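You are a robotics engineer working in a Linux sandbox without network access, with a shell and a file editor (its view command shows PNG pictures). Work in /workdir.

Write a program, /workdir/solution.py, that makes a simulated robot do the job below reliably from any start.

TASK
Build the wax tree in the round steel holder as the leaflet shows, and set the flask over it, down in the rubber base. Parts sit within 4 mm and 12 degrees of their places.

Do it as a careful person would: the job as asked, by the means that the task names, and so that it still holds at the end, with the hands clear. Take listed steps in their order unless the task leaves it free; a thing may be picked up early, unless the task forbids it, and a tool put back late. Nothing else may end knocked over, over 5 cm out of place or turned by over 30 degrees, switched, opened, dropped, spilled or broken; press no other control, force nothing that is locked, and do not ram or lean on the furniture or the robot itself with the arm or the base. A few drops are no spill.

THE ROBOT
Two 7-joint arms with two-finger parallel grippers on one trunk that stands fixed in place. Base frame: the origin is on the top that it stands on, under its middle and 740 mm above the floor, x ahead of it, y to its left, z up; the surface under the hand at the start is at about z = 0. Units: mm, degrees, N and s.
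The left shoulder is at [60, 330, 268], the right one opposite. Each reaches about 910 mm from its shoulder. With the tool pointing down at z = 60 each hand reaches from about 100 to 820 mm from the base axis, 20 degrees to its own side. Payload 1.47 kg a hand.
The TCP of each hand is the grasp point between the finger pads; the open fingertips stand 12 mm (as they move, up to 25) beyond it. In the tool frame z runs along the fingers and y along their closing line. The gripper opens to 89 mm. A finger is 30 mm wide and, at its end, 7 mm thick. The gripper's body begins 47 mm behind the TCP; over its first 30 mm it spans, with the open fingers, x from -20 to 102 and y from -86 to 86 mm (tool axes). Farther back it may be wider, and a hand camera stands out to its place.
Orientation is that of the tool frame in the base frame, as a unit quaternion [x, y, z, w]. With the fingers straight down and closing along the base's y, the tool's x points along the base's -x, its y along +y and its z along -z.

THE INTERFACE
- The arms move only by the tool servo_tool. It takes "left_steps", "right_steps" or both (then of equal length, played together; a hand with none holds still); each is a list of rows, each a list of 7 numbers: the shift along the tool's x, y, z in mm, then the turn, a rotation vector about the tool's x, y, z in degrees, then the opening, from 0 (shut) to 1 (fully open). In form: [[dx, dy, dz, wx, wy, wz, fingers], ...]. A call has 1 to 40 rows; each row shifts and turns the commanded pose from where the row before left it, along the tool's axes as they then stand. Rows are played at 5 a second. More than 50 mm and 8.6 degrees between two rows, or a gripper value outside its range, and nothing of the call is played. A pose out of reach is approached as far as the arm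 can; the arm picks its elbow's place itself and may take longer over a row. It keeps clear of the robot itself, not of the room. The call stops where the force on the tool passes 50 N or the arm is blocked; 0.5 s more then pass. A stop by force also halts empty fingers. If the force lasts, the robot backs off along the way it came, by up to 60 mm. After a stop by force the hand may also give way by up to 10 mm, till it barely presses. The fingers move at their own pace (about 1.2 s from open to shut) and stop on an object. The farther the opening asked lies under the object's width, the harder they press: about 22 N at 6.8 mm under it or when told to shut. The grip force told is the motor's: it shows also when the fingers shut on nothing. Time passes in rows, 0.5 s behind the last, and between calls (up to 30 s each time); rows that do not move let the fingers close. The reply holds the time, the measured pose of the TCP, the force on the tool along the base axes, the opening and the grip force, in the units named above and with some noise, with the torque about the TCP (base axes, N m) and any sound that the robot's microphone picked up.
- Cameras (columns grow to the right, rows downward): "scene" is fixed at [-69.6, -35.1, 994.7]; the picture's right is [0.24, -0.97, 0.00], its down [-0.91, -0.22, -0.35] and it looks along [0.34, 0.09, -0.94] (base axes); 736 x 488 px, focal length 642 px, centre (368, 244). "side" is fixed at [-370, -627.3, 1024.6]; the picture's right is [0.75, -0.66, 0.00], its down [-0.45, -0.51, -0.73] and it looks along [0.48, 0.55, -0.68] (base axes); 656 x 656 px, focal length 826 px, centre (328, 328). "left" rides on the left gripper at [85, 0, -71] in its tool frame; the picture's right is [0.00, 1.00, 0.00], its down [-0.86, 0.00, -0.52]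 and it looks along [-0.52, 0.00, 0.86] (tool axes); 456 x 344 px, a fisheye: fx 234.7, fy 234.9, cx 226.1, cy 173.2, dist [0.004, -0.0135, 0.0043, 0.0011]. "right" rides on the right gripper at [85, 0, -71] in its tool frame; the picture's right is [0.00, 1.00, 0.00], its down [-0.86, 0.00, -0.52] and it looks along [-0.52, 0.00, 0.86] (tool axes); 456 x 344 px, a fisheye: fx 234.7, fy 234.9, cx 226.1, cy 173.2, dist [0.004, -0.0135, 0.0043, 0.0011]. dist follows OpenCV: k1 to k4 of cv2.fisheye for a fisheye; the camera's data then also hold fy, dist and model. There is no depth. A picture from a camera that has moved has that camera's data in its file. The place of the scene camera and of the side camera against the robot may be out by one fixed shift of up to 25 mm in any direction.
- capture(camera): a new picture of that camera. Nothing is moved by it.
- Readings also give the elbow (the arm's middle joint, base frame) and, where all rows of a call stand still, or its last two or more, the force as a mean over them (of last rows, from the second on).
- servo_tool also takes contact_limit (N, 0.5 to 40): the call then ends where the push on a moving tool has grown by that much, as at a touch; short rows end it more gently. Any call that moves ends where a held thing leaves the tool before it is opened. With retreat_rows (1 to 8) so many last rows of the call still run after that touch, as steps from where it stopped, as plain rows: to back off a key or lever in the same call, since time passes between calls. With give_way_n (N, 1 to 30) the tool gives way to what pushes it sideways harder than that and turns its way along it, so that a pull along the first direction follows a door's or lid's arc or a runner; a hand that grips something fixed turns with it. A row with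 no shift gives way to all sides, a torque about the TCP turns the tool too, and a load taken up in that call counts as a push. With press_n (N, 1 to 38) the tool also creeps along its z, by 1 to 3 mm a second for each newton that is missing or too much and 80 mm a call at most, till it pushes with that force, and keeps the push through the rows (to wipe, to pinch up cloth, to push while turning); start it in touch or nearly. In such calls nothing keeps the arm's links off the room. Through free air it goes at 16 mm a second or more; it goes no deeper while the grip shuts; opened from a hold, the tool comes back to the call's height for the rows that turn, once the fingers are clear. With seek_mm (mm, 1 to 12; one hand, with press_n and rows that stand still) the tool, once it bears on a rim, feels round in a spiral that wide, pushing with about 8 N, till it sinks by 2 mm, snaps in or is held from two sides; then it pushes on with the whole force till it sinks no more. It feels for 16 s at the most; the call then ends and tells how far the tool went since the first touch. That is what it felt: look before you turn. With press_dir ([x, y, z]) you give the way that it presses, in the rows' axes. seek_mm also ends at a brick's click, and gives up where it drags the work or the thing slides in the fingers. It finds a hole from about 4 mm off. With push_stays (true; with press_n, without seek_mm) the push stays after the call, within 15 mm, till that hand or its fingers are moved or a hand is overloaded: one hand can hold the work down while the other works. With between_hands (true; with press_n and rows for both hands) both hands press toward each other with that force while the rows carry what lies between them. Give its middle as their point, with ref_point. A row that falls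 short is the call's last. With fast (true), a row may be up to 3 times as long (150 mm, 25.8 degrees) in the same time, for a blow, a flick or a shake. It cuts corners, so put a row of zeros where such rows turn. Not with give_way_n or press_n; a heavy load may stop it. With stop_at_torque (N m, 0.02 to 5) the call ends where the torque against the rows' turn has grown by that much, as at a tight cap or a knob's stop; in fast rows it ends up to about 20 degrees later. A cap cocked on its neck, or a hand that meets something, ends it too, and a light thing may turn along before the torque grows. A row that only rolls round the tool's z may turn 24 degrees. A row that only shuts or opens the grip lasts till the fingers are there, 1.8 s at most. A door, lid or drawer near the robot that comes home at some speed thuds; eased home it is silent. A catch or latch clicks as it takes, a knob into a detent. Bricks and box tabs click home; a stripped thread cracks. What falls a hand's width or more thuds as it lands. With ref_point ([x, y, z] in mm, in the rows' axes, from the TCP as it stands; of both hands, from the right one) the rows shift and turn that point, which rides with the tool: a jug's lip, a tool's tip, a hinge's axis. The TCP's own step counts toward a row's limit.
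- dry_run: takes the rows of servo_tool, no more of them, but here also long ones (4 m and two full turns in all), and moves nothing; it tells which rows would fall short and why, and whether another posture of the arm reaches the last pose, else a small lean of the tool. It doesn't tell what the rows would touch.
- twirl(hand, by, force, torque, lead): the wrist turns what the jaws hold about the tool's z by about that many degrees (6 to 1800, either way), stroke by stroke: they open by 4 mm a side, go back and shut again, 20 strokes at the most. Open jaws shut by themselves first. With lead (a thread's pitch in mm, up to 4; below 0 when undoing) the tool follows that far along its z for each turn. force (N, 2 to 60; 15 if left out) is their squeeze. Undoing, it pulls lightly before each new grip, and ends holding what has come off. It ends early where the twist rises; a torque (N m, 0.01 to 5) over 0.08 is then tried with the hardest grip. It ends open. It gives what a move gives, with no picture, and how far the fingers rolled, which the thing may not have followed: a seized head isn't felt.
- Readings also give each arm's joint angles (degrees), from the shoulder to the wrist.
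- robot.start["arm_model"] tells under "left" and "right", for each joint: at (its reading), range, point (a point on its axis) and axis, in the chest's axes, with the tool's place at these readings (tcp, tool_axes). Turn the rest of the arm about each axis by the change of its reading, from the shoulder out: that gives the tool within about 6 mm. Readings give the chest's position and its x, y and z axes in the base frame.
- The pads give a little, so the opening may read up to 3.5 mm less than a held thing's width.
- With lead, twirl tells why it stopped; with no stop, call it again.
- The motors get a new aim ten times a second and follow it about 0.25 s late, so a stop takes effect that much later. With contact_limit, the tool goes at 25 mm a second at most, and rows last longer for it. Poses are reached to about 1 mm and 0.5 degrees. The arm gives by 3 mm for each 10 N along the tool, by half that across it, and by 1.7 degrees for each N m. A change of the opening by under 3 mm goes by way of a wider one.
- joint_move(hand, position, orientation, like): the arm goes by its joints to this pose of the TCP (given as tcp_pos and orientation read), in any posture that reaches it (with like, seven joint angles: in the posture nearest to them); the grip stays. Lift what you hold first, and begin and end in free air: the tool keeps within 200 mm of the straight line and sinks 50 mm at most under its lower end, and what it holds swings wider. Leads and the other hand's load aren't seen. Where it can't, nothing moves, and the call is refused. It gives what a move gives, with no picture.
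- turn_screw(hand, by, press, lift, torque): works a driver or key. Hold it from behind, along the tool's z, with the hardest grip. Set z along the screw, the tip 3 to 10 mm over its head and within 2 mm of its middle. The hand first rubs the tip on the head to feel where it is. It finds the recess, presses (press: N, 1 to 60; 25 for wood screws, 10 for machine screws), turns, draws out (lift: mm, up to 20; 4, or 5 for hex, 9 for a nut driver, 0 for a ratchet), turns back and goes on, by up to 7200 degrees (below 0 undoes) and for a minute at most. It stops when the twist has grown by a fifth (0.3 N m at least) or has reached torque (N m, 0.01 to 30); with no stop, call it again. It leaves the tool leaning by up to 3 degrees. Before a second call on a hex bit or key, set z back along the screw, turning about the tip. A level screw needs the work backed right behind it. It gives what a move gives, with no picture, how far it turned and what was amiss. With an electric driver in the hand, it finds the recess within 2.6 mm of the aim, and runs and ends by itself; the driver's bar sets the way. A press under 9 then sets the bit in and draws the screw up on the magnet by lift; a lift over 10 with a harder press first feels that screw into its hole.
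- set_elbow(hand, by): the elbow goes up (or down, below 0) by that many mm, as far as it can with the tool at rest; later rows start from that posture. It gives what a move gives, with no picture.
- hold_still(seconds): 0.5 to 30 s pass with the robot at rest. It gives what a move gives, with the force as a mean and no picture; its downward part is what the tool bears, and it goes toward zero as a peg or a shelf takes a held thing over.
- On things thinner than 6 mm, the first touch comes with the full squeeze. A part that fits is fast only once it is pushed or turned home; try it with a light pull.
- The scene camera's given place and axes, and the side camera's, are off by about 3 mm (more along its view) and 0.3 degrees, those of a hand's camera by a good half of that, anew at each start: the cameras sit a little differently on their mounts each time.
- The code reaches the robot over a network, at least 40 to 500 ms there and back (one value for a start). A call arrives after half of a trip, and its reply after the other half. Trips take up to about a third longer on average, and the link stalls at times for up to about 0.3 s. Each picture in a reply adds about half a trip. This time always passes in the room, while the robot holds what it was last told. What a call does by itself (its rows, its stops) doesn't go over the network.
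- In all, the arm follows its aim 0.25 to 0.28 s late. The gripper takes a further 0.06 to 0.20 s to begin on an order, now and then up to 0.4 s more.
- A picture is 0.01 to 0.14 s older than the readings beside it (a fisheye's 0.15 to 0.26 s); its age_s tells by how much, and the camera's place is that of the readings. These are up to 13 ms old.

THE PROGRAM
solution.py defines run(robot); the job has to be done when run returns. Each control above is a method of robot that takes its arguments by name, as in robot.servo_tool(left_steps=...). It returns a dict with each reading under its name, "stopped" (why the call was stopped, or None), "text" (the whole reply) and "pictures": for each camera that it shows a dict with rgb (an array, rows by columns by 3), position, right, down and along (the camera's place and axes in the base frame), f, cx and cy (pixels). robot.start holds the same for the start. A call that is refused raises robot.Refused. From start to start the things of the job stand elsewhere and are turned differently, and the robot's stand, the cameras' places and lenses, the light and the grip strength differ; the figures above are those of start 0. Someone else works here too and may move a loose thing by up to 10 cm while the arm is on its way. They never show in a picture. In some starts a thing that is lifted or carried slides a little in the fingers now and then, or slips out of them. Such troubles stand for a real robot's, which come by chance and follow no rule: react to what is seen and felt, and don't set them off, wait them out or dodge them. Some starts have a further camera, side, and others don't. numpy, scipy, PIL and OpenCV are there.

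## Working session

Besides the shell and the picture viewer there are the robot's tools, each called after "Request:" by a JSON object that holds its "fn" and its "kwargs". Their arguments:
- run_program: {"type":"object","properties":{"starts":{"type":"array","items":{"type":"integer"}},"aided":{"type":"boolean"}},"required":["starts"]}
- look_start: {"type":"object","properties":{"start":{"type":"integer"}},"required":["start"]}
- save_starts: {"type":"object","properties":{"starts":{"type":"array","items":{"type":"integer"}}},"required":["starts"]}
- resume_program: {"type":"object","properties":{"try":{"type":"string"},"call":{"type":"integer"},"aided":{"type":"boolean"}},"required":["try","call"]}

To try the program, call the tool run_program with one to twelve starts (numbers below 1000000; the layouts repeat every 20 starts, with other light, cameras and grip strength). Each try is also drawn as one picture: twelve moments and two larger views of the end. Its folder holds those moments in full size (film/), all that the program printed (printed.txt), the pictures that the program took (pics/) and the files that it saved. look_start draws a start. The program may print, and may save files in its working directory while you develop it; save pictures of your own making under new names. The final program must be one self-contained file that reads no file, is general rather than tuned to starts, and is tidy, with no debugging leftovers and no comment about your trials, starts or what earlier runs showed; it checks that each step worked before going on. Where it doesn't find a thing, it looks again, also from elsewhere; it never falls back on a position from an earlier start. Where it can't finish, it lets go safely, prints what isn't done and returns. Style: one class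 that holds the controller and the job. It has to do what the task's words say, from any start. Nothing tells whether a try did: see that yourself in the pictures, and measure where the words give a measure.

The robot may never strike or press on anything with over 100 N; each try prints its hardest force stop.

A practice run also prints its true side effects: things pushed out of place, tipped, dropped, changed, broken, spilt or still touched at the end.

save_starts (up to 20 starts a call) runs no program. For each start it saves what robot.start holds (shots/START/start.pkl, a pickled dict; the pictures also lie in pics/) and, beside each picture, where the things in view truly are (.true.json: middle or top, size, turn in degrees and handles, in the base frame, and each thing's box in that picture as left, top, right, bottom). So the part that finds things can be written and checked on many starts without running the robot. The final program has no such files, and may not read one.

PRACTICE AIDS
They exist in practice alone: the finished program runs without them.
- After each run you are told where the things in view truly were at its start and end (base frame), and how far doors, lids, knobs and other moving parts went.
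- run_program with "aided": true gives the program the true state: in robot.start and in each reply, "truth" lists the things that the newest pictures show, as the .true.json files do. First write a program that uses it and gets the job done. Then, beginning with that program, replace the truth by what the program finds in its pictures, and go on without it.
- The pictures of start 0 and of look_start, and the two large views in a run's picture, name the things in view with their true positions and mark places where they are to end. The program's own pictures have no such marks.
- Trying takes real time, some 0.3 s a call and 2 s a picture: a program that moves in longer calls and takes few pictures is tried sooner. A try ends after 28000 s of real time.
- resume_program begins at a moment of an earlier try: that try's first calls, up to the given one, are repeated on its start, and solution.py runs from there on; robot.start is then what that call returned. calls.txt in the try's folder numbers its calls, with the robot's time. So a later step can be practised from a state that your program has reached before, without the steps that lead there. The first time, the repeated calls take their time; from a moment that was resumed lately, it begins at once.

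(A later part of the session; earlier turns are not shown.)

```bash
cd /workdir && cat src/1_geometry.py && cat mk.py && cat job.py && cat t85.py t87.py
```

```text
"""Builds the wax tree in the steel holder and sets the flask over it.

Lengths are in mm, angles in degrees, poses are 4 x 4 matrices in the base frame.
"""
import contextlib
import itertools
from types import SimpleNamespace

import cv2
import numpy as np
from scipy.ndimage import gaussian_filter1d
from scipy.sparse.csgraph import dijkstra
from scipy.spatial import cKDTree
from scipy.spatial.transform import Rotation

# ---------------------------------------------------------------- geometry

X, Y, Z = np.eye(3)
DOWN = np.diag([-1.0, 1, -1])
norm, inv = np.linalg.norm, np.linalg.inv


def axis_turn(i, j, degrees):
    a = np.radians(degrees)
    R = np.zeros(np.shape(a) + (3, 3))
    R[..., 3 - i - j, 3 - i - j] = 1
    R[..., i, i] = R[..., j, j] = np.cos(a)
    R[..., j, i], R[..., i, j] = np.sin(a), -np.sin(a)
    return R


def rx(degrees):
    return axis_turn(1, 2, degrees)


def ry(degrees):
    return axis_turn(2, 0, degrees)


def rz(degrees):
    return axis_turn(0, 1, degrees)


def turn(vector):
    return Rotation.from_rotvec(vector, degrees=True).as_matrix()


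def turn_vector(R):
    return Rotation.from_matrix(R).as_rotvec(degrees=True)


def pose(R=np.eye(3), p=(0, 0, 0)):
    T = np.zeros(np.shape(R)[:-2] + (4, 4))
    T[..., :3, :3], T[..., :3, 3], T[..., 3, 3] = R, p, 1
    return T


def shifted(T, by):
    return pose(T[:3, :3], T[:3, 3] + by)


def apply(T, points):
    return np.asarray(points, float) @ T[:3, :3].T + T[:3, 3]


def wrap(degrees, period=360):
    return (degrees + period / 2) % period - period / 2


def heading(vector):
    return np.degrees(np.arctan2(vector[1], vector[0]))


def angle(a, b):
    return np.degrees(np.arccos(np.clip(a @ b / norm(a) / norm(b), -1, 1)))


def alike(A, B, shift, spin):
    return norm(A[:3, 3] - B[:3, 3]) < shift and norm(turn_vector(A[:3, :3].T @ B[:3, :3])) < spin


def tool_axes(yaw, tilt=0):
    """Fingers down, the camera looking towards yaw; a tilt swings the fingers that way."""
    return rz(yaw) @ ry(-tilt) @ DOWN


# ---------------------------------------------------------------- the arms

HANDS = ("left", "right")
OTHER = {"left": "right", "right": "left"}
MIRROR = {"left": np.diag([1.0, -1, 1]), "right": np.eye(3)}
SHOULDER, UPPER_ARM = np.array([60, -330, 268.0]), np.array([52.5, 0, 293])
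FOREARM, WRIST = np.array([-77.5, 0, 342.5]), np.array([-76, 0, 246.8])
FLANGE = np.diag([-1.0, -1, 1])
LOW = np.array([-175, -116, -175, -3, -175, -95, -175])
HIGH = np.array([175, 118, 175, 181, 175, 178, 175])
EASY, EASY_SPAN = np.array([0, 0, 0, 100, 0, 55, 0]), np.array([110, 85, 110, 68, 130, 95, 155])
# The camera of a parked arm sees what the other arm holds up: along the closing line,
# the same before another background, and across that line.
PARKED = np.array([0.0, -12, 2, 100, 33, 100, -15])
SHOWN = np.array([[36.0, -4, 4, 95, 15, 62, 55], [35, -1, 3, 93, 16, 61, 53], [36, -4, 4, 95, 15, 62, 145]])
# The feet of the camera mast and of the arms, and the mast's overhanging plate.
MAST_PLATE = np.array([[(-110, -28, 98), (74, 28, 122)]])
FOOTPRINTS = [(0, 0, 60), (60, 330, 70), (60, -330, 70)]
# Balls that cover the right arm: link, centre in the link's frame, radius. Link 0 is its foot, link 6 the hand.
BALLS = np.array([
    (0, 16, 0, -208, 63), (0, 16, 0, -160, 63), (0, 16, 0, -112, 63), (0, 0, 0, -60, 52),
    (0, 0, 0, 0, 54), (1, 0, 95, 0, 48), (1, 0, 95, 55, 48), (1, 0, 80, 110, 48),
    (1, 0, 0, 130, 48), (1, 0, 0, 180, 48), (2, 26, 0, 240, 48), (2, 52, 0, 293, 48),
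    (3, 0, -90, 0, 46), (3, -77, -90, 0, 46), (3, -77, -50, 77, 45), (3, -77, 0, 127, 45),
    (4, 0, 0, -165, 44), (4, 0, -30, -120, 40), (4, 0, -65, -70, 34), (4, 0, -75, 0, 36),
    (5, 0, 0, 0, 45), (5, -5, 45, 0, 42), (5, -76, 15, -15, 46), (5, -76, 0, 35, 44),
    (5, -76, 0, 80, 42), (6, -10, 0, -115, 52), (6, 0, 35, -65, 38), (6, 0, -35, -65, 38),
    (6, 0, 0, 3, 36), (6, 50, 0, -105, 18), (6, 88, 0, -76, 22)], float)
LINK, RADIUS = BALLS[:, 0].astype(int), BALLS[:, 4]
FINGERS = (LINK == 6) & (BALLS[:, 3] > 0)
# The shoulder and the upper arm bulge beyond their balls, and keep farther from a wall.
WALL_RADIUS = RADIUS + np.select([(LINK == 1) & (BALLS[:, 2] > 0), LINK < 3], [55, 27], 0)


def forward(hand, q):
    """The tool poses and the centres of the covering balls for rows of joint angles."""
    q = np.atleast_2d(q)
    R, frames = np.eye(3), []
    for k, about in enumerate((rz, ry, rz, ry, rz, ry, rz)):
        R = R @ about(q[:, k])
        frames.append(R)
    frames[0], frames[6] = rz(np.zeros(len(q))), R @ FLANGE
    shoulder = np.tile(SHOULDER, (len(q), 1))
    elbow = shoulder + frames[2] @ UPPER_ARM
    wrist = elbow + frames[3] @ FOREARM
    tcp = wrist + frames[5] @ WRIST
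    origins = np.array([shoulder, shoulder, shoulder, elbow, wrist, wrist, tcp])
    centres = np.einsum("bnij,bj->nbi", np.array(frames)[LINK], BALLS[:, 1:4])
    M = MIRROR[hand]
    return pose(M @ frames[6] @ M, tcp @ M), (centres + origins[LINK].swapaxes(0, 1)) @ M


def inverse(hand, T, spare=4):
    """All postures for a tool pose, in steps of the last joint, that keep off the joint limits."""
    M = MIRROR[hand]
    q7 = np.arange(-171.0, 172, 1.5)
    R6 = M @ T[:3, :3] @ M @ FLANGE @ rz(-q7)
    reach = M @ T[:3, 3] - R6 @ WRIST - SHOULDER
    a, b = norm(UPPER_ARM), norm(FOREARM)
    bend = ((reach ** 2).sum(1) - a * a - b * b) / (2 * a * b)
    ok = abs(bend) < 0.985
    q7, R6, reach = q7[ok], R6[ok], reach[ok]
    q4 = np.degrees(np.arccos(bend[ok])) + angle(UPPER_ARM, FOREARM)
    w4, w6 = ry(-q4) @ UPPER_ARM + FOREARM, np.einsum("nji,nj->ni", R6, reach)
    with np.errstate(invalid="ignore"):
        spread = np.arccos(w4[:, 2] / np.hypot(w6[:, 0], w6[:, 2]))
    found = []
    for wrist_side, shoulder_side in itertools.product((1, -1), repeat=2):
        q6 = wrap(np.degrees(wrist_side * spread - np.arctan2(w6[:, 0], w6[:, 2])))
        q5 = wrap(heading(w4.T) - heading(np.einsum("nij,nj->in", ry(q6), w6)))
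        R3 = R6 @ ry(-q6) @ rz(-q5) @ ry(-q4)
        q1 = heading(shoulder_side * R3[:, :2, 2].T)
        q2 = shoulder_side * np.degrees(np.arccos(np.clip(R3[:, 2, 2], -1, 1)))
        q3 = heading(shoulder_side * (R3[:, 2, :2] * [-1, 1]).T)
        found.append(np.stack([q1, q2, q3, q4, q5, q6, q7], 1))
    q = np.concatenate(found)
    return q[((q > LOW + spare) & (q < HIGH - spare)).all(1)]


def finger_reach(opening):
    """How far the fingertips stand beyond the TCP."""
    return np.interp(opening, [0, 8, 22, 44.6, 66.6, 89], [24.8, 25.4, 25.3, 23.6, 19.7, 12.2])


def hand_boxes(opening):
    """Boxes (lowest and highest corner, tool frame) that cover the hand; the first four are fingers."""
    h, t = opening / 2, finger_reach(opening)
    side = np.array([[(-15, h, t - 40), (15, h + 7, t)],
                     [(-8.5, h + 7, t - 40), (8.5, h + 13.5, t - 9.5)],
                     [(-14, h + 1, -50), (14, h + 20, t - 40)],
                     [(-9, h + 13, -88), (9, 56 + 0.7 * h, t - 55)]])
    mirrored = np.sort(side * [1, -1, 1], axis=1)
    body = np.array([[(-24, -52, -85), (29, 52, -46)], [(-38, -52, -165), (38, 52, -85)],
                     [(-57, -19, -145), (-30, 19, -82)], [(29, -7, -130), (78, 7, -80)],
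                     [(70, -13, -95), (107, 13, -58)]])
    return np.concatenate([side[:2], mirrored[:2], side[2:], mirrored[2:], body])


def corners(boxes):
    picks = np.array(list(itertools.product((0, 1), repeat=3)))
    return np.asarray(boxes, float)[..., picks, [0, 1, 2]]


def bounds(points):
    return np.array([[points.min(0), points.max(0)]])


def box_gaps(boxes, points):
    """For each box the distance to the nearest point, below 0 where one lies inside."""
    if not len(points):
        return np.full(len(boxes), 99.0)
    d = np.maximum(boxes[:, None, 0] - points, points - boxes[:, None, 1])
    return (norm(np.maximum(d, 0), axis=2) + np.minimum(d.max(2), 0)).min(1)


import sys,glob,base64,os
a=sys.argv[1:]
s=''.join(open(f).read() for f in sorted(glob.glob('/workdir/src/*.py')))
if a[:1]!=['final']:
    s+=open('/workdir/dev_head.py').read()
    for x in a:
        if x.endswith('.pkl'): s+='STATE=(%d,%r)\n'%(int(x[-8:-4]),base64.b64encode(open(x,'rb').read()))
        elif x.isdigit(): s+='UNTIL=%s\n'%x
        elif x.endswith('.py'): s+=open(x).read()
open('/workdir/solution.py','w').write(s);compile(s,'solution.py','exec');print(len(s.split('\n')),'lines')
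import glob,pickle,sys,time as _t
exec(open('/workdir/data.py').read())
exec(''.join(open(f).read() for f in sorted(glob.glob('/workdir/src/[4-9]_*.py'))))
def job(st):
    if isinstance(st,str): st=pickle.load(open(st,'rb'))
    if not isinstance(st,dict): st=vars(st)
    j=WaxTreeJob.__new__(WaxTreeJob);j.lost={};j.awkward=[];j.leaflet=183;j.vain_searches=0;j.shaken=False;vars(j).update(st);[(vars(t).setdefault("hold",None),vars(t).setdefault("vague",False),vars(t).setdefault("examined",False)) for t in j.things];j.random=np.random.default_rng(0);j.trail={h:[] for h in HANDS};j.furnish(j.holder);return j
exec(open('/workdir/job.py').read())
import re,os
np.set_printoptions(precision=0,suppress=True,linewidth=220)
HIT=[];FREE=[]
for f in sorted(glob.glob('runs/0[123]*/log.txt')):
    L=open(f).read();m=re.search(r'holder\[\s*(\S+)\s+(\S+)',L)
    if not m: continue
    hy=float(m[2]);hx=float(m[1])
    for l in L.split('\n'):
        m=re.search(r'#(\d+) \d+s joint l .* w \S+ \[([-\d ]+)\]',l)
        if m:
            q=np.array(m[2].split(),float)
            if 'blocked' in l and 'body' not in l: HIT.append((f[5:-8],m[1],hx,hy,q,re.search(r'blocked( \(.*?\))?',l)[0]))
            elif 'stopped' not in l and 'blocked' not in l: FREE.append((hy,q))
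pickle.dump((HIT,FREE),open('walls.pkl','wb'))
for run,n,hx,hy,q,t in HIT:
    C=forward('left',q)[1][0];g=hy+553-C[:,1]-WALL_RADIUS;k=[k for k in np.argsort(g) if LINK[k]][:3]
    print(run,n,round(hx),round(hy),q,t[8:18],[(int(i),round(g[i]),round(C[i,1]-hy)) for i in k],C[k[0]])
Q=np.array([q for h,q in FREE]);H=np.array([h for h,q in FREE]);C=forward('left',Q)[1];Yr=C[:,:,1]-H[:,None]
for k in range(5,20): print(k,BALLS[k],553-WALL_RADIUS[k],np.sort(Yr[:,k])[::-1][[0,1,2,5,10,30,100]])
exec(open('/workdir/job.py').read())
np.set_printoptions(precision=0,suppress=True,linewidth=220)
HIT,FREE=pickle.load(open('walls.pkl','rb'))
Q=np.array([q for h,q in FREE]);H=np.array([h for h,q in FREE]);C=forward('left',Q)[1]
G=(H[:,None]+553-C[:,LINK>0,1]-WALL_RADIUS[LINK>0]).min(1)
s=H<-50
for lo,hi in((0,110),(110,130),(130,140),(140,150),(150,160),(160,181)):
    k=s&(Q[:,3]>=lo)&(Q[:,3]<hi);print(lo,hi,k.sum(),np.percentile(G[k],[0,5,10,25,50,75,90]))
```

```bash
cd /workdir && cat src/6_look.py src/7_plan.py
```

```text
    # ------------------------------------------------------------ looking

    def view(self, hand):
        picture = self.robot.capture(camera=hand)["pictures"][hand]
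        screens = [(self.tool(h), hand_boxes(self.opening(h))[:9 if h == hand else None]) for h in HANDS]
        return make_view(picture, hand, self.tool(hand) @ self.mount[hand], [*screens, (pose(), MAST_PLATE)])

    def look(self, hand):
        self.readings = self.robot.hold_still(seconds=0.5)
        return self.view(hand)

    def aimed(self, hand, point, distance, yaw, tilt, off=20):
        """The tool pose whose camera sees a point at this distance, `off` degrees from the fingers' way."""
        R = tool_axes(yaw, tilt)
        return pose(R, point - R @ (distance * ry(-off) @ Z + self.mount[hand][:3, 3]))

    def viewpoint(self, hand, T):
        """The best posture for a picture and its cost, which is infinite where there is none."""
        if self.hand_gaps(T, hand_boxes(89), self.room).min() > 15:
            for q, cost in zip(*self.postures(hand, T, 89)):
                return q, cost
        return None, np.inf

    def look_from(self, hand, poses):
        """The views from those of the tool poses that the arm can reach."""
        views = []
        for T in poses:
            q = self.viewpoint(hand, T)[0]
            if q is not None:
                with contextlib.suppress(Setback):
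                    self.travel(hand, q)
                    if self.jaws[hand] < 89:
                        self.set_jaws(hand, 89)
                    views.append(self.look(hand))
        return views

    def outlooks(self, point, distance, tilts, off):
        """The tool poses from which an empty hand sees a point, the easiest first."""
        options, hands = [], [hand for hand in HANDS if not self.load[hand]]
        for hand, yaw, tilt in itertools.product(hands, np.arange(self.random.uniform(0, 45), 360, 45), tilts):
            T = self.aimed(hand, point, distance, yaw, tilt, off)
            cost = self.viewpoint(hand, T)[1] + 40 * self.is_parked(hand) + 40 * (tilt < 0)
            eye = (T @ self.mount[hand])[:3, 3]
            if cost < np.inf and not hidden(eye, point + circle(20, 0, n=6), pose(), MAST_PLATE).any():
                options.append((cost, hand, T, eye))
        return sorted(options, key=lambda option: option[0])

    def look_round(self, point, count, distance=180):
        """Views of a point from clearly different sides; from higher up while the tall flask is not found."""
        views, distance = [], max(distance, 310 * ("flask" in self.missing()))
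        for farther, tilts, off, wanted in ((0, (10, -15), 20, count), (50, (25, 0, -25), 38, min(count, 2))):
            options = self.outlooks(point, distance + farther, tilts, off) if len(views) < wanted else ()
            for _, hand, T, eye in options:
                if len(views) < wanted and all(angle(eye - point, v.camera[:3, 3] - point) > 33 for v in views):
                    views += self.look_from(hand, [T])
        return views

    def overview(self, hand, stations):
        return self.look_from(hand, [self.aimed(hand, np.array(s[:3], float), 0, *s[3:]) for s in stations])

    def find_holder(self):
        views = []
        for hand, stations in itertools.product(("right", "left"), (slice(0, 2), slice(2, 5))):
            views += self.overview(hand, STATIONS[hand][stations])
            self.find_round("holder", views)
            if self.things:
                self.tree["holder"] = holder = self.things[0]
                holder.fixed, self.holder = True, holder.T[:3, 3]
                self.things.append(new_thing("block", pose(p=self.holder + BLOCK_PLACE), fixed=True))
                self.furnish(self.holder)
                return views
        raise Setback("the holder is not to be seen")

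    def calibrate(self, views):
        """Corrects the mounts of both cameras from views of the holder; tells whether the views then agree."""
        holder = self.tree["holder"]
        near = [t for t in self.things if not t.fixed and not t.leans and t.score > 0.7
                and t.kind not in ("flask", "rack") and norm(middle_of(t) - self.holder) < 200]
        for things, reaches in (([holder], (9, 6, 4, 3, 2)), ([holder, *near], (2.5, 2, 1.5, 1.5))):
            for hand, change in fit(things, views, [FLAT] * len(things), reaches, HANDS).items():
                self.mount[hand] = self.mount[hand] @ change
        self.holder = holder.T[:3, 3]
        return all(agreement([view for view in views if view.hand == hand], holder) > 0.55 for hand in HANDS)

    def survey(self):
        """Finds the holder and the parts, and calibrates the hands' cameras on them."""
        self.park("left")
        views = self.find_holder() + self.overview("right", STATIONS["right"][2:])
        views += self.overview("left", STATIONS["left"])
        self.take_stock(views)
        if "flask" in self.missing():
            self.search()
        close = []
        for turned in (0, 30):
            for hand, side in (("left", -1), ("right", 1)):
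                close += self.look_from(hand, [
                    self.aimed(hand, self.holder + 5 * Z, 185, side * (yaw + turned), tilt, off) for yaw, tilt, off in
                    ((-90, -20, 20), (-90, 25, 15), (180, 0, 15), (90, -20, 20), (90, 25, 15))])
            if self.calibrate(close):
                break
        self.take_stock(close, self.holder, 130)
        self.search()
        self.find_holes()

    def missing(self):
        held = [load.kind for load in self.load.values() if load]
        return [kind for kind, count in COUNTS.items()
                if kind != "rack" and len(self.all_of(kind)) + held.count(kind) < count]

    def search(self):
        """Looks for what is missing: where it was last, round the holder, then all over the mat."""
        last = [self.lost[kind] for kind in self.missing() if kind in self.lost]
        spots = [(place, 3, 230) for place in (*last, self.holder + 20 * Z)]
        spots += [(np.array([x, y, 0.0]), 1, 260)
                  for y, x in itertools.product((20, 200, 380, 500, -160, -300), (420, 260, 110, 570))
                  if x < 500 or y > 300]
        for place, count, distance in spots:
            if self.missing():
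                known = list(self.things)
                self.take_stock(self.look_round(place, count, distance), place, 250)
                for thing in [t for t in self.loose() if t.score < 0.85 and all(t is not k for k in known)]:
                    self.examine(thing)
        if self.missing() and self.is_roofed():
            self.look_under_tree()

    def is_roofed(self):
        """Whether a runner stands over the rubber base."""
        return any(norm((runner.T[:3, 3] - self.holder)[:2]) < 10 and runner.T[2, 3] > 20
                   for runner in self.all_of("runner"))

    def look_under_tree(self):
        """Notes a missing part whose colour shows under the runner, though its pose cannot be told there."""
        views = self.look_round(self.holder + 15 * Z, 4)
        for kind in self.missing():
            for view in views:
                for _, pixel in self.patches(view, SHAPES[kind].colour, self.holder, 50):
                    if kind in LYING and kind in self.missing():
                        T = self.resting(kind, rx(LYING[kind]), at_height(view, pixel, 14))
                        self.things.append(new_thing(kind, T))
                        self.things[-1].vague = True

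    def examine(self, thing):
        """Finds a thing anew from close by, from several sides."""
        place = middle_of(thing)
        views = self.look_round(place, 3, 150 + SHAPES[thing.kind].size * 2)
        if thing.vague or self.sightings(thing, views):
            self.forget(thing)
            self.lost[thing.kind] = place * [1, 1, 0]
        self.take_stock(views, place, 60)
        if thing.vague and thing.kind in self.missing() and self.is_roofed():
            self.things.append(thing)
        for other in self.loose():
            if norm(middle_of(other) - place) < 40:
                other.views, other.examined = views, True

    def spots_of(self, holes, view, reach):
        """For each of the rack's holes that nothing hides, by its number: where the view shows it, or None."""
        view = self.unhidden(view, self.all_of("rack")[0], ())
        clear = ~covered(view, [thing for thing in self.things if thing.kind != "rack"], 6)
        return {k: dark_spot(view, hole, reach) for k, hole in enumerate(holes)
                if in_sight(view, hole + circle(6, 0, n=6)).all()
                and clear[tuple(project(view, hole).astype(int)[::-1])]}

    def find_holes(self):
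        """Finds the empty holes of the rack from close by."""
        for rack in self.all_of("rack"):
            views, rack.fixed = self.look_round(middle_of(rack), 2, 210), False
            self.take_stock(views, middle_of(rack), 130)
        for rack in self.all_of("rack"):
            found, self.holes = [self.spots_of(apply(rack.T, RACK_HOLES), view, 4.5) for view in views], []
            for k in range(len(RACK_HOLES)):
                spots = [spots[k] for spots in found if spots.get(k) is not None]
                if spots and np.ptp(spots, axis=0).max() < 2.5:
                    self.holes.append(np.mean(spots, axis=0))
            rack.fixed = len(self.holes) > 0

    def follow_rack(self, place, view):
        """Follows the loose rack by its holes near a place, and tells how far it has shifted there."""
        holes = [hole for hole in self.holes if norm((hole - place)[:2]) < 85]
        spots = self.spots_of(holes, view, 6)
        found = [(spot - holes[k], (20 + norm(holes[k] - place)) ** -2)
                 for k, spot in spots.items() if spot is not None]
        if len(found) < len(spots) / 2 - 0.5:
            self.holes, self.all_of("rack")[0].fixed = [], False
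            raise Setback("the rack has moved")
        shift = sum((by * weight for by, weight in found), 0 * X) / (sum(weight for _, weight in found) + 1e-9)
        self.holes = [hole + shift for hole in self.holes]
        for rack in self.all_of("rack"):
            rack.T = shifted(rack.T, shift)
        return shift

    def unhidden(self, view, part, others):
        """The view without what the held part and the higher of the other parts hide of this one."""
        for other in others:
            if other.T[2, 3] > part.T[2, 3] + 1 and other.kind != "runner":
                view = behind(view, other.T, SHAPES[other.kind].boxes)
        for hand, load in self.load.items():
            if load:
                view = behind(view, self.tool(hand) @ load.T, SHAPES[load.kind].boxes)
        return view

    def refit(self, name, *views):
        """Follows a part of the tree that has shifted or turned; tells how well the views agree with it."""
        part = self.tree[name]
        views = [self.unhidden(view, part, self.tree.values()) for view in views]
        T = best_fit(part.kind, turns_of(part), views, SEATED)
        if part.kind == "base":
            T = shifted(T, 0.6 * (self.holder - T[:3, 3]) * [1, 1, 0])
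        self.follow(name, T)
        return agreement(views, part)

    def follow(self, name, T):
        """Notes a new pose for a part of the tree and the rings on it."""
        change, self.tree[name].T = T @ inv(self.tree[name].T), T
        for seat in SEATS:
            if seat.on == name and seat.radius and seat.name in self.tree:
                self.tree[seat.name].T = change @ self.tree[seat.name].T
        self.survey_room()

    def stance(self, name, *views):
        """How far a part of the tree is tipped, and how well the views then agree with it."""
        trial = new_thing(self.tree[name].kind, self.tree[name].T)
        views = [self.unhidden(view, trial, self.tree.values()) for view in views]
        fit([trial], views, [ROCKING], (5, 4, 3, 2, 1.5))
        return angle(trial.T[:3, 2], Z), agreement(views, trial)

    def confirm(self, seat, views):
        """Whether the views show a part standing in its seat; if not, it counts as lost."""
        part = self.tree[seat.name]
        lean, edges = (0, 1) if part.kind in (*ROUND, *RINGS) else self.stance(seat.name, *views)
        seen = max(likeness(view, part.kind, part.T, 4)[0] for view in views)
        if lean > 13 or edges < 0.26 or seen < (0.55 if seat in self.top_seats() else 0.3):
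            self.give_up(part)
        return seat.name in self.tree

    def top_seats(self):
        """The filled seats that lie open to view: those from the flask or the highest runner on."""
        seats = [seat for seat in SEATS if seat.name in self.tree]
        return seats[max([0] + [k for k, seat in enumerate(seats) if seat.kind in ("runner", "flask")]):]

    def gauge(self, hand, views):
        """The held part's pose in the tool frame, from views in that frame; one view keeps its height."""
        load = self.load[hand]
        frame = pose(ry(heading(load.T[[2, 0], 2])))
        starts, slack = turns_of(load), load.hold.slack * np.array([1, 1, 0.01, 1, 1, 1])
        if len(views) > 1:
            middle, slack = middle_of(load), load.hold.slack
            starts += [pose(ry(swing), middle + shift) @ shifted(load.T, -middle) for swing, shift in
                       itertools.product((0, 9, -9, 20, -20), (0 * X, 4 * X, -4 * X, 4 * Z, -4 * Z))][1:]
        return frame @ best_fit(load.kind, inv(frame) @ starts, [seen_from(v, inv(frame)) for v in views], slack)

    def show(self, hand):
        """Measures the grip with both cameras, in two postures."""
        load, views = self.load[hand], []
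        self.park(OTHER[hand])
        for q in SHOWN[[0, 2 if load.hold.slack == BY_EDGES else 1]]:
            self.travel(hand, q)
            self.check_held(hand)
            views += [seen_from(view, inv(self.tool(hand))) for view in (self.look(hand), self.view(OTHER[hand]))]
        T = self.gauge(hand, views)
        if agreement(views, new_thing(load.kind, T)) < 0.34:
            load.setbacks = HOPELESS
            raise Setback(f"the {load.kind} is not held as it should be")
        load.T, load.unsure = shifted(T, GAUGE_OFFSET), False

    def check_grip(self, hand, view):
        """Makes sure by the hand's own camera that the part has not slid in the fingers."""
        load, eye = self.load[hand], self.mount[hand][:3, 3]
        T = self.gauge(hand, [seen_from(view, inv(self.tool(hand)))])
        points = np.outer([1, load.hold.slack == BY_EDGES], SHAPES[load.kind].middle)
        slid = max(np.radians(angle(a - eye, b - eye)) * norm(a - eye)
                   for a, b in zip(apply(T, points), apply(load.T, points)))
        if slid > 1.3 and load.kind not in ROUND and load.setbacks < 2:
            load.unsure = True
            raise Setback(f"the {load.kind} has slid in the fingers")
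        if load.hold.slack == BY_SHAFT:
            load.T = T

    # ------------------------------------------------------------ choosing grips

    def place_of(self, seat):
        """Where a part's foot belongs, on its support as that now stands."""
        way = seat.yaw + self.bearing(seat.on) if seat.radius else 0
        return self.tree[seat.on].T[:3, 3] + rz(way) @ [seat.radius, 0, seat.height]

    @staticmethod
    def yaw_error(seat, T):
        return 0 if seat.yaw is None else wrap(heading(T[:, 0]) - seat.yaw, SHAPES[seat.kind].period)

    def seat_goals(self, seat):
        """The poses in which a part may go into its seat. The heart can be turned afterwards."""
        step = {"runner": 72, "flask": 18, "long trunk": 18}.get(seat.kind, 180 if seat.radius else 30)
        poses = [pose(rz((seat.yaw or 0) + yaw), self.place_of(seat)) for yaw in range(0, 360, step)]
        return [new_goal(T, 90 * (abs(self.yaw_error(seat, T)) > 1), EXACT if seat.radius else FAIR,
                         seat.depth, seat, OVER_TREE if seat.kind == "flask" else 55) for T in poses]

    def rack_goals(self, thing):
        """Poses well down in the free holes of the rack, where a ring can be gripped anew from above."""
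        room, goals = self.room_without(thing), []
        room = cKDTree(room[room[:, 2] > 15.5, :2])
        for hole in self.holes if thing.kind in RINGS else ():
            free = room.query(hole[:2])[0]
            cost = 0.15 * norm(hole - [330, 100, 0]) + 4 * max(0, 28 - free) + max(0, 150 - norm(hole))
            if free > 17:
                goals += [new_goal(pose(rz(yaw), hole - 5.2 * Z), cost, FAIR, 5.2) for yaw in range(0, 360, 30)]
        return goals

    def table_goals(self, thing):
        """Poses just over free spots of the mat, from where the thing is easily taken up again."""
        model, room = SHAPES[thing.kind], self.room_without(thing)
        spots = np.stack(np.meshgrid(np.arange(190.0, 500, 15), np.arange(-300.0, 420, 15), [0]), -1)
        spots = spots.reshape(-1, 3)
        free = cKDTree(room[:, :2]).query(spots[:, :2])[0] - model.size
        cost = 0.2 * norm(spots - MAT_MIDDLE, axis=1) + 3 * np.maximum(0, 45 - free)
        cost[(free < 15) | (norm(spots - self.holder, axis=1) < 85 + model.size)] = np.inf
        leans = [0] * (thing.kind not in RINGS)
        leans += [LYING[thing.kind], -LYING[thing.kind]] if thing.kind in LYING else []
        goals, known = [], {}
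        attitudes = [rx(lean) for lean in leans] + [DOWN @ thing.T[:3, :3]] * (thing.hold is not None)
        for _ in range(5):
            k = cost.argmin()
            for (n, R), yaw in itertools.product(enumerate(attitudes), range(0, 360, 30) if cost[k] < np.inf else ()):
                T = self.resting(thing.kind, rz(yaw) @ R, spots[k])
                extra = 900 if n == len(leans) else leans[n] and self.righting_cost(thing.kind, T, room, known)
                extra += 200 * any(alike(T, A, 30, 25) for A in self.awkward)
                goals.append(new_goal(shifted(T, 3 * Z), cost[k] + extra))
            cost[norm(spots - spots[k], axis=1) < 90] = np.inf
        return goals

    def righting_cost(self, kind, T, room, known):
        """How hard it is to grip a lying part so that it can be set upright."""
        holds = [grasp for grasp in HOLDS[kind] if grasp.grade == FAIR and grasp.cost == 30
                 and grasp.grip[2, 2] < 0 and T[2, :3] @ grasp.grip[2, :3] < 0]
        ways = [self.access(hand, T @ inv(grasp.grip), grasp.opening, room, 55, known)
                for grasp in holds for hand in HANDS]
        return min((way.cost for way in ways if way), default=500)

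    def goal_sets(self, part, seat):
        """Where a part may go, the most useful places first."""
        if part.kind == seat.kind and all(stray is part for stray in self.strays(seat)):
            yield self.seat_goals(seat)
        yield self.rack_goals(part)
        yield self.table_goals(part)

    @staticmethod
    def way_out(T):
        """The steepest direction along the pads."""
        way = Z - T[:3, 1] * T[2, 1]
        return way / norm(way)

    def tightness(self, T, opening, room, rise):
        """What the lack of room costs when the hand comes down to T; infinite where it would touch."""
        boxes, way = hand_boxes(opening), self.way_out(T)
        spare = np.where(np.arange(len(boxes)) < 4, 0, 2.5)
        if (self.hand_gaps(T, boxes, room) <= spare).any():
            return np.inf
        gap = min((self.hand_gaps(shifted(T, up * way), boxes, room) - spare).min()
                  for up in (3, *range(15, rise, 20)))
        gap = min(gap, self.hand_gaps(shifted(T, rise * way), hand_boxes(LOOKING), room).min() - 4)
        return 12 * max(0, 3.5 - gap) ** 2 if gap > 0.3 else np.inf

    def access(self, hand, T, opening, room, rise, known):
        """The postures at and above a tool pose, with their cost; `known` keeps earlier answers."""
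        key = (opening, rise, (T.round(2) + 0).tobytes())
        if key not in known:
            known[key] = self.tightness(T, opening, room, rise)
        if (hand, key) not in known:
            known[hand, key] = self.approach(hand, T, opening, rise, known[key]) if known[key] < np.inf else None
        return known[hand, key]

    def approach(self, hand, T, opening, rise, extra):
        """Close to its own foot the arm hovers a little behind the pose. Poses that have failed are shunned."""
        failures = [F for by, F in self.failed if by == hand and alike(F, T, 30, 181)]
        repeats = sum(alike(F, T, 12, 15) for F in failures)
        extra += 30 * len(failures) + 100 * repeats + 80 * (rise < 55)
        found = list(zip(*self.postures(hand, T, opening)))[:20:4] if repeats < 2 else ()
        for back, (q, cost) in itertools.product((0, 24), found):
            above = self.posture_near(hand, shifted(T, (rise - 0.7 * back) * self.way_out(T) - back * T[:3, 2]), q)
            gap = 0 if above is None else self.arm_gaps(hand, above, PARKED, LOOKING)[0]
            if gap > 0:
                return SimpleNamespace(at=q, above=above, rise=rise, cost=cost + extra + back + 2 * max(0, 20 - gap))
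        return None

    def best_goal(self, hand, grasp, grip, goals, known):
        """The cheapest goal for a part that is held so, as (cost, goal, access), or None.

        At a socket the camera should be over the runner.
        """
        best = None
        for goal in sorted(goals, key=lambda goal: goal.cost):
            T = goal.T @ inv(grip)
            cost = goal.cost + 150 * (T[:3, 0] @ goal.outward > 0)
            if T[2, 2] < -0.35 and grasp.grade >= goal.grade and (best is None or cost + 50 < best[0]):
                way = self.access(hand, T, grasp.opening, self.room, goal.rise, known)
                if way and (best is None or cost + way.cost < best[0]):
                    best = cost + way.cost, goal, way
        return best

    def plan(self, thing, goals):
        """The cheapest hand and hold that bring a thing to one of the goals, or None."""
        best, lowest, room, tried, known = None, np.inf, self.room_without(thing), {}, {}
        least = min(goal.cost for goal in goals) + 35
        rise = OVER_TREE if thing.kind == "flask" and norm(thing.T[:2, 3] - self.holder[:2]) < 50 else 55
        for grasp, hand in itertools.product(sorted(HOLDS[thing.kind], key=lambda grasp: grasp.cost), HANDS):
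            T = thing.T @ inv(grasp.grip)
            if T[2, 2] > -0.35 or abs(T[2, 1]) > 0.6 or grasp.cost + 35 + least > lowest or all(
                    grasp.grade < goal.grade or goal.T[2, :3] @ grasp.grip[2, :3] > -0.35 for goal in goals):
                continue
            way = self.access(hand, T, grasp.opening, room, rise, tried)
            if not way and grasp.grade == ROUGH:
                way = self.access(hand, T, grasp.opening, room, 35, tried)
            if way and grasp.cost + way.cost + least < lowest:
                placing = self.best_goal(hand, grasp, grasp.grip, goals, known)
                if placing and grasp.cost + way.cost + placing[0] < lowest:
                    lowest = grasp.cost + way.cost + placing[0]
                    best = SimpleNamespace(thing=thing, hand=hand, hold=grasp, way=way, goal=placing[1], cost=lowest)
        return best

    def plan_turn(self, part, goal):
        """The cheapest hand and hold that turn a part in its seat without a change of posture, or None."""
        room, known, moves = self.room_without(part), {}, []
        for grasp, hand in itertools.product(HOLDS[part.kind], HANDS):
            start, end = part.T @ inv(grasp.grip), goal @ inv(grasp.grip)
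            way = start[2, 2] < -0.99 and self.access(hand, start, grasp.opening, room, 55, known)
            if way:
                roll = wrap(heading(part.T[:, 0]) - heading(goal[:, 0])) * MIRROR[hand][1, 1]
                q = self.posture_near(hand, end, way.at + roll * np.eye(7)[6])
                if q is not None and abs(q[6]) < 165:
                    cost = way.cost + 40 * self.is_parked(hand) + 0.3 * abs(q[6])
                    moves.append(SimpleNamespace(thing=part, hand=hand, hold=grasp, way=way, cost=cost))
        return min(moves, key=lambda move: move.cost, default=None)

    def plan_drag(self, thing):
        """Where a fingertip can be set on a lying part to draw it into the open, or None."""
        room, skin, known, moves = self.room_without(thing), skin_of(thing), {}, []
        others = cKDTree(room[room[:, 2] > skin[:, 2].min() + 1.5, :2])
        top = np.array([*middle_of(thing)[:2], skin[:, 2].max()])
        for way in rz(np.arange(0, 360, 20)) @ X:
            free = [others.query((skin + far * way)[:, :2])[0].min() for far in (0, 4, 10, 20, 30, DRAG)]
            if min(free) > min(free[0], 2) - 0.5:
                cost = 0.2 * norm(top + DRAG * way - MAT_MIDDLE) - min(free[-1], 50)
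                moves.append((cost + self.random.uniform(0, 6), DRAG * way))
        for _, shift in sorted(moves, key=lambda move: move[0])[:4]:
            options = []
            for hand, yaw, tilt in itertools.product(HANDS, range(0, 360, 30), (0, 30, -30, 50, -50)):
                touch = hold(inv(thing.T) @ pose(rz(yaw), top), tilt, 0, 0, 0, BY_EDGES, ROUGH)
                T = thing.T @ inv(touch.grip)
                ways = [self.access(hand, shifted(T, by), 0, room, 35, known) for by in (0, shift)]
                if all(ways) and abs(ways[0].at - ways[1].at).max() < 30:
                    options.append(SimpleNamespace(thing=thing, hand=hand, hold=touch, way=ways[0], shift=shift,
                                                   cost=ways[0].cost + ways[1].cost))
            if options:
                return min(options, key=lambda option: option.cost)
        return None
```

```bash
cd /workdir && cat src/8_handle.py src/9_job.py
```

```text
    # ------------------------------------------------------------ handling

    def check_reach(self, hand, T):
        """Asks the robot whether it would follow a straight move."""
        reply = self.robot.dry_run(**{hand + "_steps": self.rows(hand, self.aim[hand], T, 10)})
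        if "fall short" in reply["text"]:
            self.failed.append((hand, T))
            raise Setback(f"the {hand} arm cannot reach down there")

    def rise(self, hand, by=55):
        T = self.aim[hand]
        self.slide(hand, shifted(T, by * self.way_out(T)), step=10)

    def close_on(self, move):
        """Comes down on a thing from above it, and grips it."""
        hand, thing, grasp = move.hand, move.thing, move.hold
        T = thing.T @ inv(grasp.grip)
        way = self.way_out(T)
        if self.tightness(T, grasp.opening, self.room_without(thing), move.way.rise) == np.inf:
            raise Setback(f"there is no room to grip the {thing.kind}")
        self.check_reach(hand, T)
        self.set_jaws(hand, grasp.opening, still=0)
        touched = self.steer(hand, shifted(T, 20 * way), grasp.contact) or self.slide(
            hand, shifted(self.aim[hand], (T[2, 3] - self.tool(hand)[2, 3]) * way), step=3, contact_limit=3)
        if self.tool(hand)[2, 3] - T[2, 3] < (2 if touched else 3):
            if touched:
                self.rise(hand, 0.5)
            self.set_jaws(hand, 0)
            if abs(self.opening(hand) - grasp.width) < 2:
                off = inv(self.tool(hand)) @ thing.T - grasp.grip
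                return shifted(grasp.grip, off[:3, 3] * [1, 0, 1])
        self.failed.append((hand, T))
        thing.views, thing.examined, thing.score = [], False, 0
        self.withdraw(hand, grasp, move.way.rise)
        raise Setback(f"the {thing.kind} was not gripped")

    def hover(self, move):
        """Brings the empty hand over a thing, and looks."""
        if self.jaws[move.hand] != LOOKING:
            self.set_jaws(move.hand, LOOKING, still=0)
        self.travel(move.hand, move.way.above, [move.way.at])
        return self.look(move.hand)

    def withdraw(self, hand, grasp, by=55):
        self.set_jaws(hand, grasp.opening)
        self.rise(hand, by)
        self.set_jaws(hand, LOOKING, still=0)

    @staticmethod
    def is_unclear(thing):
        """Whether a thing should be looked at from several sides before it is gripped."""
        return not thing.examined and (thing.leans or thing.score < (0.8 if is_lying(thing) else 0.55))

    def sight(self, move):
        """Brings the empty hand over a loose thing and makes sure that it still lies there."""
        thing = move.thing
        before, view = thing.T, self.hover(move)
        self.take_stock([view], middle_of(thing), 130)
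        if not self.sightings(thing, [view]):
            self.failed.append((move.hand, thing.T @ inv(move.hold.grip)))
            raise Setback(f"the {thing.kind} is hidden from the hand")
        if all(thing is not t for t in self.things) or not alike(before, thing.T, 8, 15) or self.is_unclear(thing):
            raise Setback(f"the {thing.kind} has moved")

    def drag(self, move):
        """Draws a lying part into the open with the tips of the shut fingers."""
        hand, thing = move.hand, move.thing
        self.sight(move)
        T = thing.T @ inv(move.hold.grip)
        self.check_reach(hand, T)
        self.set_jaws(hand, 0)
        if not self.steer(hand, shifted(T, 10 * Z), move.hold.contact):
            self.slide(hand, shifted(T, -6 * Z), step=1.5, contact_limit=3)
            self.press(hand, 2, 0 * X)
            self.press(hand, 2, move.shift)
        self.withdraw(hand, move.hold)
        self.give_up(thing)

    def pick(self, move):
        hand, thing = move.hand, move.thing
        self.sight(move)
        load = new_thing(thing.kind, self.close_on(move))
        load.hold, load.width, load.setbacks = move.hold, self.opening(hand), 0
        load.unsure = move.goal.depth > 0 and move.hold.slack != BY_SHAFT and thing.kind != "flask"
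        self.load[hand] = load
        self.awkward += [thing.T] * (move.goal.depth == 0)
        self.forget(thing)
        self.survey_room()
        self.rise(hand, move.way.rise)
        self.check_held(hand)

    def holds(self, hand):
        return self.opening(hand) > 1

    def check_held(self, hand):
        load = self.load[hand]
        if not self.holds(hand):
            raise Setback(f"the {load.kind} slipped out")
        if abs(self.opening(hand) - load.width) > 2.5 and load.setbacks < HOPELESS:
            load.setbacks = HOPELESS
            raise Setback(f"the {load.kind} has turned in the fingers")

    def foot(self, hand):
        return (self.tool(hand) @ self.load[hand].T)[:3, 3]

    def let_go(self, hand):
        load = self.load[hand]
        thing = new_thing(load.kind, self.tool(hand) @ load.T)
        self.load[hand] = None
        self.things.append(thing)
        self.withdraw(hand, load.hold)
        return thing

    def deliver(self, hand, seat):
        """Takes the held part to its seat or, where that cannot be, to the rack or a free spot."""
        load = self.load[hand]
        hopeful = seat and load.setbacks < HOPELESS
        if hopeful and load.unsure:
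            self.show(hand)
        for goals in self.goal_sets(load, seat) if hopeful else [self.table_goals(load)]:
            best = self.best_goal(hand, load.hold, load.T, goals, {})
            if best:
                _, goal, way = best
                self.travel(hand, way.above, [way.at])
                self.check_held(hand)
                return self.insert(hand, goal) if goal.depth else self.set_down(hand, goal)
        raise Setback(f"there is no place for the {load.kind}")

    def set_down(self, hand, goal):
        T = shifted(goal.T @ inv(self.load[hand].T), -6 * Z)
        self.check_reach(hand, T)
        if not self.slide(hand, shifted(T, 16 * Z), step=10, contact_limit=3):
            self.slide(hand, T, step=2, contact_limit=2.5)
        self.check_held(hand)
        self.leave_loose(hand, goal)

    def leave_loose(self, hand, goal):
        thing = self.let_go(hand)
        thing.T = self.resting(thing.kind, goal.T[:3, :3], middle_of(thing))
        self.take_stock([self.look(hand)], middle_of(thing), 60)

    def insert(self, hand, goal):
        """Puts the held part into a hole of the rack or into its seat, and lets go."""
        load, seat, view = self.load[hand], goal.seat, self.look(hand)
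        self.check_grip(hand, view)
        if not seat:
            goal.T = shifted(goal.T, self.follow_rack(goal.T[:3, 3], view))
        elif load.kind not in ROUND:
            if self.refit(seat.on, view) < 0.36 and self.tree[seat.on].kind == "runner" and not load.setbacks:
                self.shaken = True
                raise Setback(f"the {seat.on} does not stand as it did")
            goal.T = pose(goal.T[:3, :3], self.place_of(seat))
        self.check_reach(hand, goal.T @ inv(load.T))
        if not (self.socket_in(hand, goal) if seat and seat.radius else self.press_in(hand, goal)):
            load.unsure, self.shaken = load.kind not in ROUND, bool(seat) and load.setbacks > 0
            self.holes = [hole for hole in self.holes if norm((hole - goal.T[:3, 3])[:2]) > 5]
            self.rise(hand, goal.rise)
            raise Setback(f"the {load.kind} did not go in")
        if not seat:
            return self.leave_loose(hand, goal)
        self.tree[seat.name] = part = self.let_go(hand)
        part.fixed, part.T = True, pose(rz(heading(part.T[:, 0])), self.place_of(seat))
        self.inspect(hand, seat)

    def press_in(self, hand, goal):
        """Feels for the mouth of a hole and pushes the part home; tells whether it got there.

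        A part that sticks on the way in is worked down. So is one that lands on a rim which cannot give way.
        """
        load = self.load[hand]
        T, foot = goal.T @ inv(load.T), load.T[:3, 3]
        firm = goal.seat and self.tree[goal.seat.on].kind in ROUND

        def left():
            self.check_held(hand)
            return self.foot(hand)[2] - goal.T[2, 3]

        for probe in PROBES:
            self.steer(hand, shifted(T, probe + (goal.depth + 2.5) * Z), foot)
            for force in (3, 5):
                if left() > 1 and (force == 3 or goal.seat or left() < goal.depth - 0.7):
                    self.slide(hand, shifted(self.aim[hand], -(left() + 0.5 + 0.3 * force) * Z),
                               step=0.2 * force, contact_limit=force)
            if goal.seat and 1 < left() < goal.depth + (3 if firm else -0.7):
                self.press(hand, 9, 0 * X, seek_mm=3)
            if left() < (6 if load.kind == "flask" else 2):
                return left() > -3.5 and norm((self.foot(hand) - goal.T[:3, 3])[:2]) < 7
            if left() > goal.depth + 3:
                return False
            self.slide(hand, shifted(self.aim[hand], (goal.depth + 2.5 - left()) * Z), step=3)
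        return False

    def socket_in(self, hand, goal):
        """Lowers a ring into its socket, and turns the runner to its bearing with it.

        The runner is too light to be felt: a stem that lands on the rim tips it instead. On the
        outer rim that brings the hole under the stem, so the aim is a little outside the middle.
        """
        load, seat = self.load[hand], goal.seat
        T, foot, runner = goal.T @ inv(load.T), load.T[:3, 3], self.tree[seat.on]
        for outside in (0.7, 1.5, 0):
            if self.steer(hand, shifted(T, outside * goal.outward + (seat.depth + 1.5) * Z), foot):
                return False
            self.slide(hand, shifted(self.aim[hand], (goal.T[2, 3] + 3 - self.foot(hand)[2]) * Z), step=1)
            if self.stance(seat.on, self.look(hand))[0] < 4.5:
                break
            self.slide(hand, shifted(self.aim[hand], (seat.depth - 1) * Z), step=1)
        else:
            return False
        self.follow(seat.on, pose(rz(heading(runner.T[:, 0]) - self.bearing(seat.on)), runner.T[:3, 3]))
        self.slide(hand, shifted(self.aim[hand], self.place_of(seat) + 0.5 * Z - self.foot(hand)), step=1)
        self.check_held(hand)
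        return True

    def bearing(self, name):
        """How far a runner is turned from where the leaflet shows it."""
        return wrap(heading(self.tree[name].T[:, 0]) - 180, 72)

    def inspect(self, hand, seat):
        """Checks that the part stands in its seat, after the hand has left it."""
        view = self.look(hand)
        self.refit(seat.on if seat.radius else seat.name, view)
        if not self.confirm(seat, [view]):
            self.shaken = True
            raise Setback(f"the {seat.name} is not in its place")

    def is_askew(self, seat):
        off = abs(self.yaw_error(seat, self.tree[seat.name].T))
        if seat.radius:
            return off > 6 or (seat.name.endswith("5") and abs(self.bearing(seat.on)) > 2.5)
        return off > (10 if seat.kind == "runner" else 5)

    def square_up(self, seat):
        """Turns a part in its seat; a ring takes its runner along to the right bearing."""
        part = self.tree[seat.name]
        support = self.tree[seat.on]
        R = rz(heading(part.T[:, 0]) - self.yaw_error(seat, part.T))
        place = support.T[:3, 3] + rz(seat.yaw) @ [seat.radius, 0, seat.height]
        move = self.plan_turn(part, pose(R, place))
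        if move is None:
            raise Setback(f"the {seat.name} cannot be turned")
        hand = move.hand
        self.refit(seat.on if seat.radius else seat.name, self.hover(move))
        grip = self.close_on(move)
        self.slide(hand, shifted(pose(R, place) @ inv(grip), 0.3 * Z), step=2, contact_limit=8)
        turned = self.tool(hand) @ grip
        self.withdraw(hand, move.hold)
        if seat.radius:
            self.follow(seat.on, pose(rz(heading(support.T[:, 0]) - self.bearing(seat.on)), support.T[:3, 3]))
        part.T = pose(rz(heading(turned[:, 0])), self.place_of(seat))
        self.inspect(hand, seat)

    # ------------------------------------------------------------ the job

    def loose(self, kind=None):
        return [t for t in self.things if not t.fixed and t.kind != "rack" and kind in (None, t.kind)]

    def strays(self, seat):
        """What lies in the holder and has to go first; before the base comes, also what lies against it."""
        def is_stray(part):
            nearest = norm((skin_of(part) - self.holder)[:, :2], axis=1).min()
            return nearest < (48 if seat.kind != "base" else 72 if is_lying(part) else 62)

        return [part for part in self.loose() if part.kind not in ROUND and is_stray(part)]

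    def unseat(self):
        """Frees the topmost part to be taken off, since there is work to do under it."""
        part = self.tree.pop(self.top_seats()[-1].name)
        part.fixed, part.score = False, 1

    def choose(self, parts, seat):
        """The move that brings one of the parts furthest towards the seat, or None."""
        parts = sorted(parts, key=lambda part: norm(middle_of(part) - self.holder))
        for sets in itertools.zip_longest(*(self.goal_sets(part, seat) for part in parts), fillvalue=[]):
            moves = []
            for part, goals in zip(parts, sets):
                if goals and not any(move.cost < 170 for move in moves):
                    moves += filter(None, [self.plan(part, goals)])
            if moves:
                return min(moves, key=lambda move: move.cost)
        return None

    def resists(self, part):
        """Whether a lying part has been reached for several times in vain."""
        return is_lying(part) and sum(norm(T[:3, 3] - middle_of(part)) < 45 for _, T in self.failed) > 2

    def fetch(self, seat):
        """Picks up a part for the seat, or one that first has to be put elsewhere."""
        strays = self.strays(seat)
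        parts = strays or self.loose(seat.kind)
        if not strays and any(s.name in self.tree and not s.radius for s in SEATS[SEATS.index(seat):]):
            return self.unseat()
        if not parts:
            self.search()
            if not self.loose(seat.kind):
                self.vain_searches += 1
                raise Setback(f"no {seat.kind} is to be seen")
            return
        for part in filter(self.is_unclear, parts):
            return self.examine(part)
        if not self.holes and seat.radius:
            self.find_holes()
        move = self.choose([part for part in parts if not part.vague and (strays or not self.resists(part))], seat)
        if move:
            for part in filter(lambda part: part.vague, parts):
                part.examined = False
            return self.pick(move)
        if strays and "lower runner" in self.tree:
            return self.unseat()
        part = parts[self.random.integers(len(parts))]
        stuck, self.failed = self.resists(part) or (is_lying(part) and not self.failed), []
        move = stuck and part.examined and self.plan_drag(part)
        if move:
            return self.drag(move)
        self.examine(part)
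        raise Setback(f"there is no way to grip the {part.kind}")

    def advance(self, seat):
        """Takes the next step towards filling a seat; tells whether it is filled."""
        holding = [hand for hand in HANDS if self.load[hand]]
        if holding:
            self.deliver(holding[0], seat)
        elif seat.name not in self.tree:
            self.fetch(seat)
        elif self.is_askew(seat):
            self.square_up(seat)
        else:
            return True
        return False

    def recover(self):
        """After a setback: notes what has slipped out, checks the tree if that may have suffered, and searches."""
        self.readings = self.robot.hold_still(seconds=0.5)
        for hand, load in self.load.items():
            if load and self.holds(hand):
                load.setbacks += 1
            elif load:
                self.lost[load.kind] = apply(self.tool(hand), middle_of(load)) * [1, 1, 0]
                self.load[hand], self.shaken = None, True
                self.rise(hand, np.clip(SHAPES[load.kind].height + 70 - self.tool(hand)[2, 3], 40, 100))
        if self.shaken:
            self.shaken = False
            if "flask" in self.missing():
                self.search()
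            self.review()
            self.search()

    def fill(self, seat):
        """Works on a seat until it is filled, and first on earlier ones that have become empty."""
        trouble, present = f"the {seat.name} would not stay in place", seat
        for _ in range(120):
            present = next((s for s in SEATS[:SEATS.index(present)] if s.name not in self.tree), present)
            try:
                if self.advance(present):
                    if present is seat:
                        return
                    present = seat
            except Exception as setback:
                trouble = setback
                    self.recover()
            if self.readings["time_s"] > PATIENCE or self.vain_searches > 2:
                break
        raise Setback(trouble)

    def review(self):
        """Checks the tree from several sides: what is out of its seat is loose again, what has turned is noted."""
        seats = self.top_seats()
        if not seats or any(norm(flask.T[:3, 3] - self.holder) < 50 for flask in self.loose("flask")):
            return
        for hand in filter(self.load.get, HANDS):
            self.park(hand)
        first = self.tree[seats[0].name]
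        views = self.look_round(first.T[:3, 3] + 20 * Z, 3, 260 if first.kind == "flask" else 170)
        if not views:
            return
        self.refit(seats[0].name, *views)
        covered_rings = [seat for seat in SEATS if seat.radius and seat not in seats and first.kind != "flask"]
        for seat in seats + covered_rings:
            part = self.tree.get(seat.name)
            if not part or not self.confirm(seat, views):
                continue
            if seat.kind == "flask":
                T = best_fit("flask", [part.T, shifted(part.T, 12 * Z)], views, FREE)
                if T[2, 3] > part.T[2, 3] + 3 or angle(T[:3, 2], Z) > 3:
                    part.T, part.fixed = T, False
                    del self.tree[seat.name]
            elif seat in seats and seat.kind in (*RINGS, "heart"):
                T = best_fit(part.kind, [part.T], views, ROCKING)
                part.T = pose(rz(heading(T[:, 0])), part.T[:3, 3])

    def build(self, stage):
        for checked in (False, False, True):
            for seat in stage:
                self.fill(seat)
            if checked:
                return
            self.review()
            self.search()
            if all(seat.name in self.tree for seat in SEATS[:SEATS.index(stage[-1]) + 1]) and not any(
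                    map(self.is_askew, stage)):
                return

    def empty(self, hand):
        """Puts down what the hand still holds: on a free spot, or else where it is."""
        for _ in range(3):
            with contextlib.suppress(Setback):
                if self.load[hand]:
                    self.deliver(hand, None)
        if self.load[hand]:
            self.slide(hand, shifted(self.aim[hand], -self.foot(hand)[2] * Z), step=10, contact_limit=2)
            self.let_go(hand)

    def work(self):
        try:
            self.survey()
            for stage in STAGES:
                self.build(stage)
        except Exception as setback:
            print(f"Stopped: {setback}. Not done:", ", ".join(s.name for s in SEATS if s.name not in self.tree))
        for hand in HANDS:
            self.empty(hand)
        for hand in HANDS:
            with contextlib.suppress(Setback):
                self.park(hand)


def run(robot):
    WaxTreeJob(robot).work()
```

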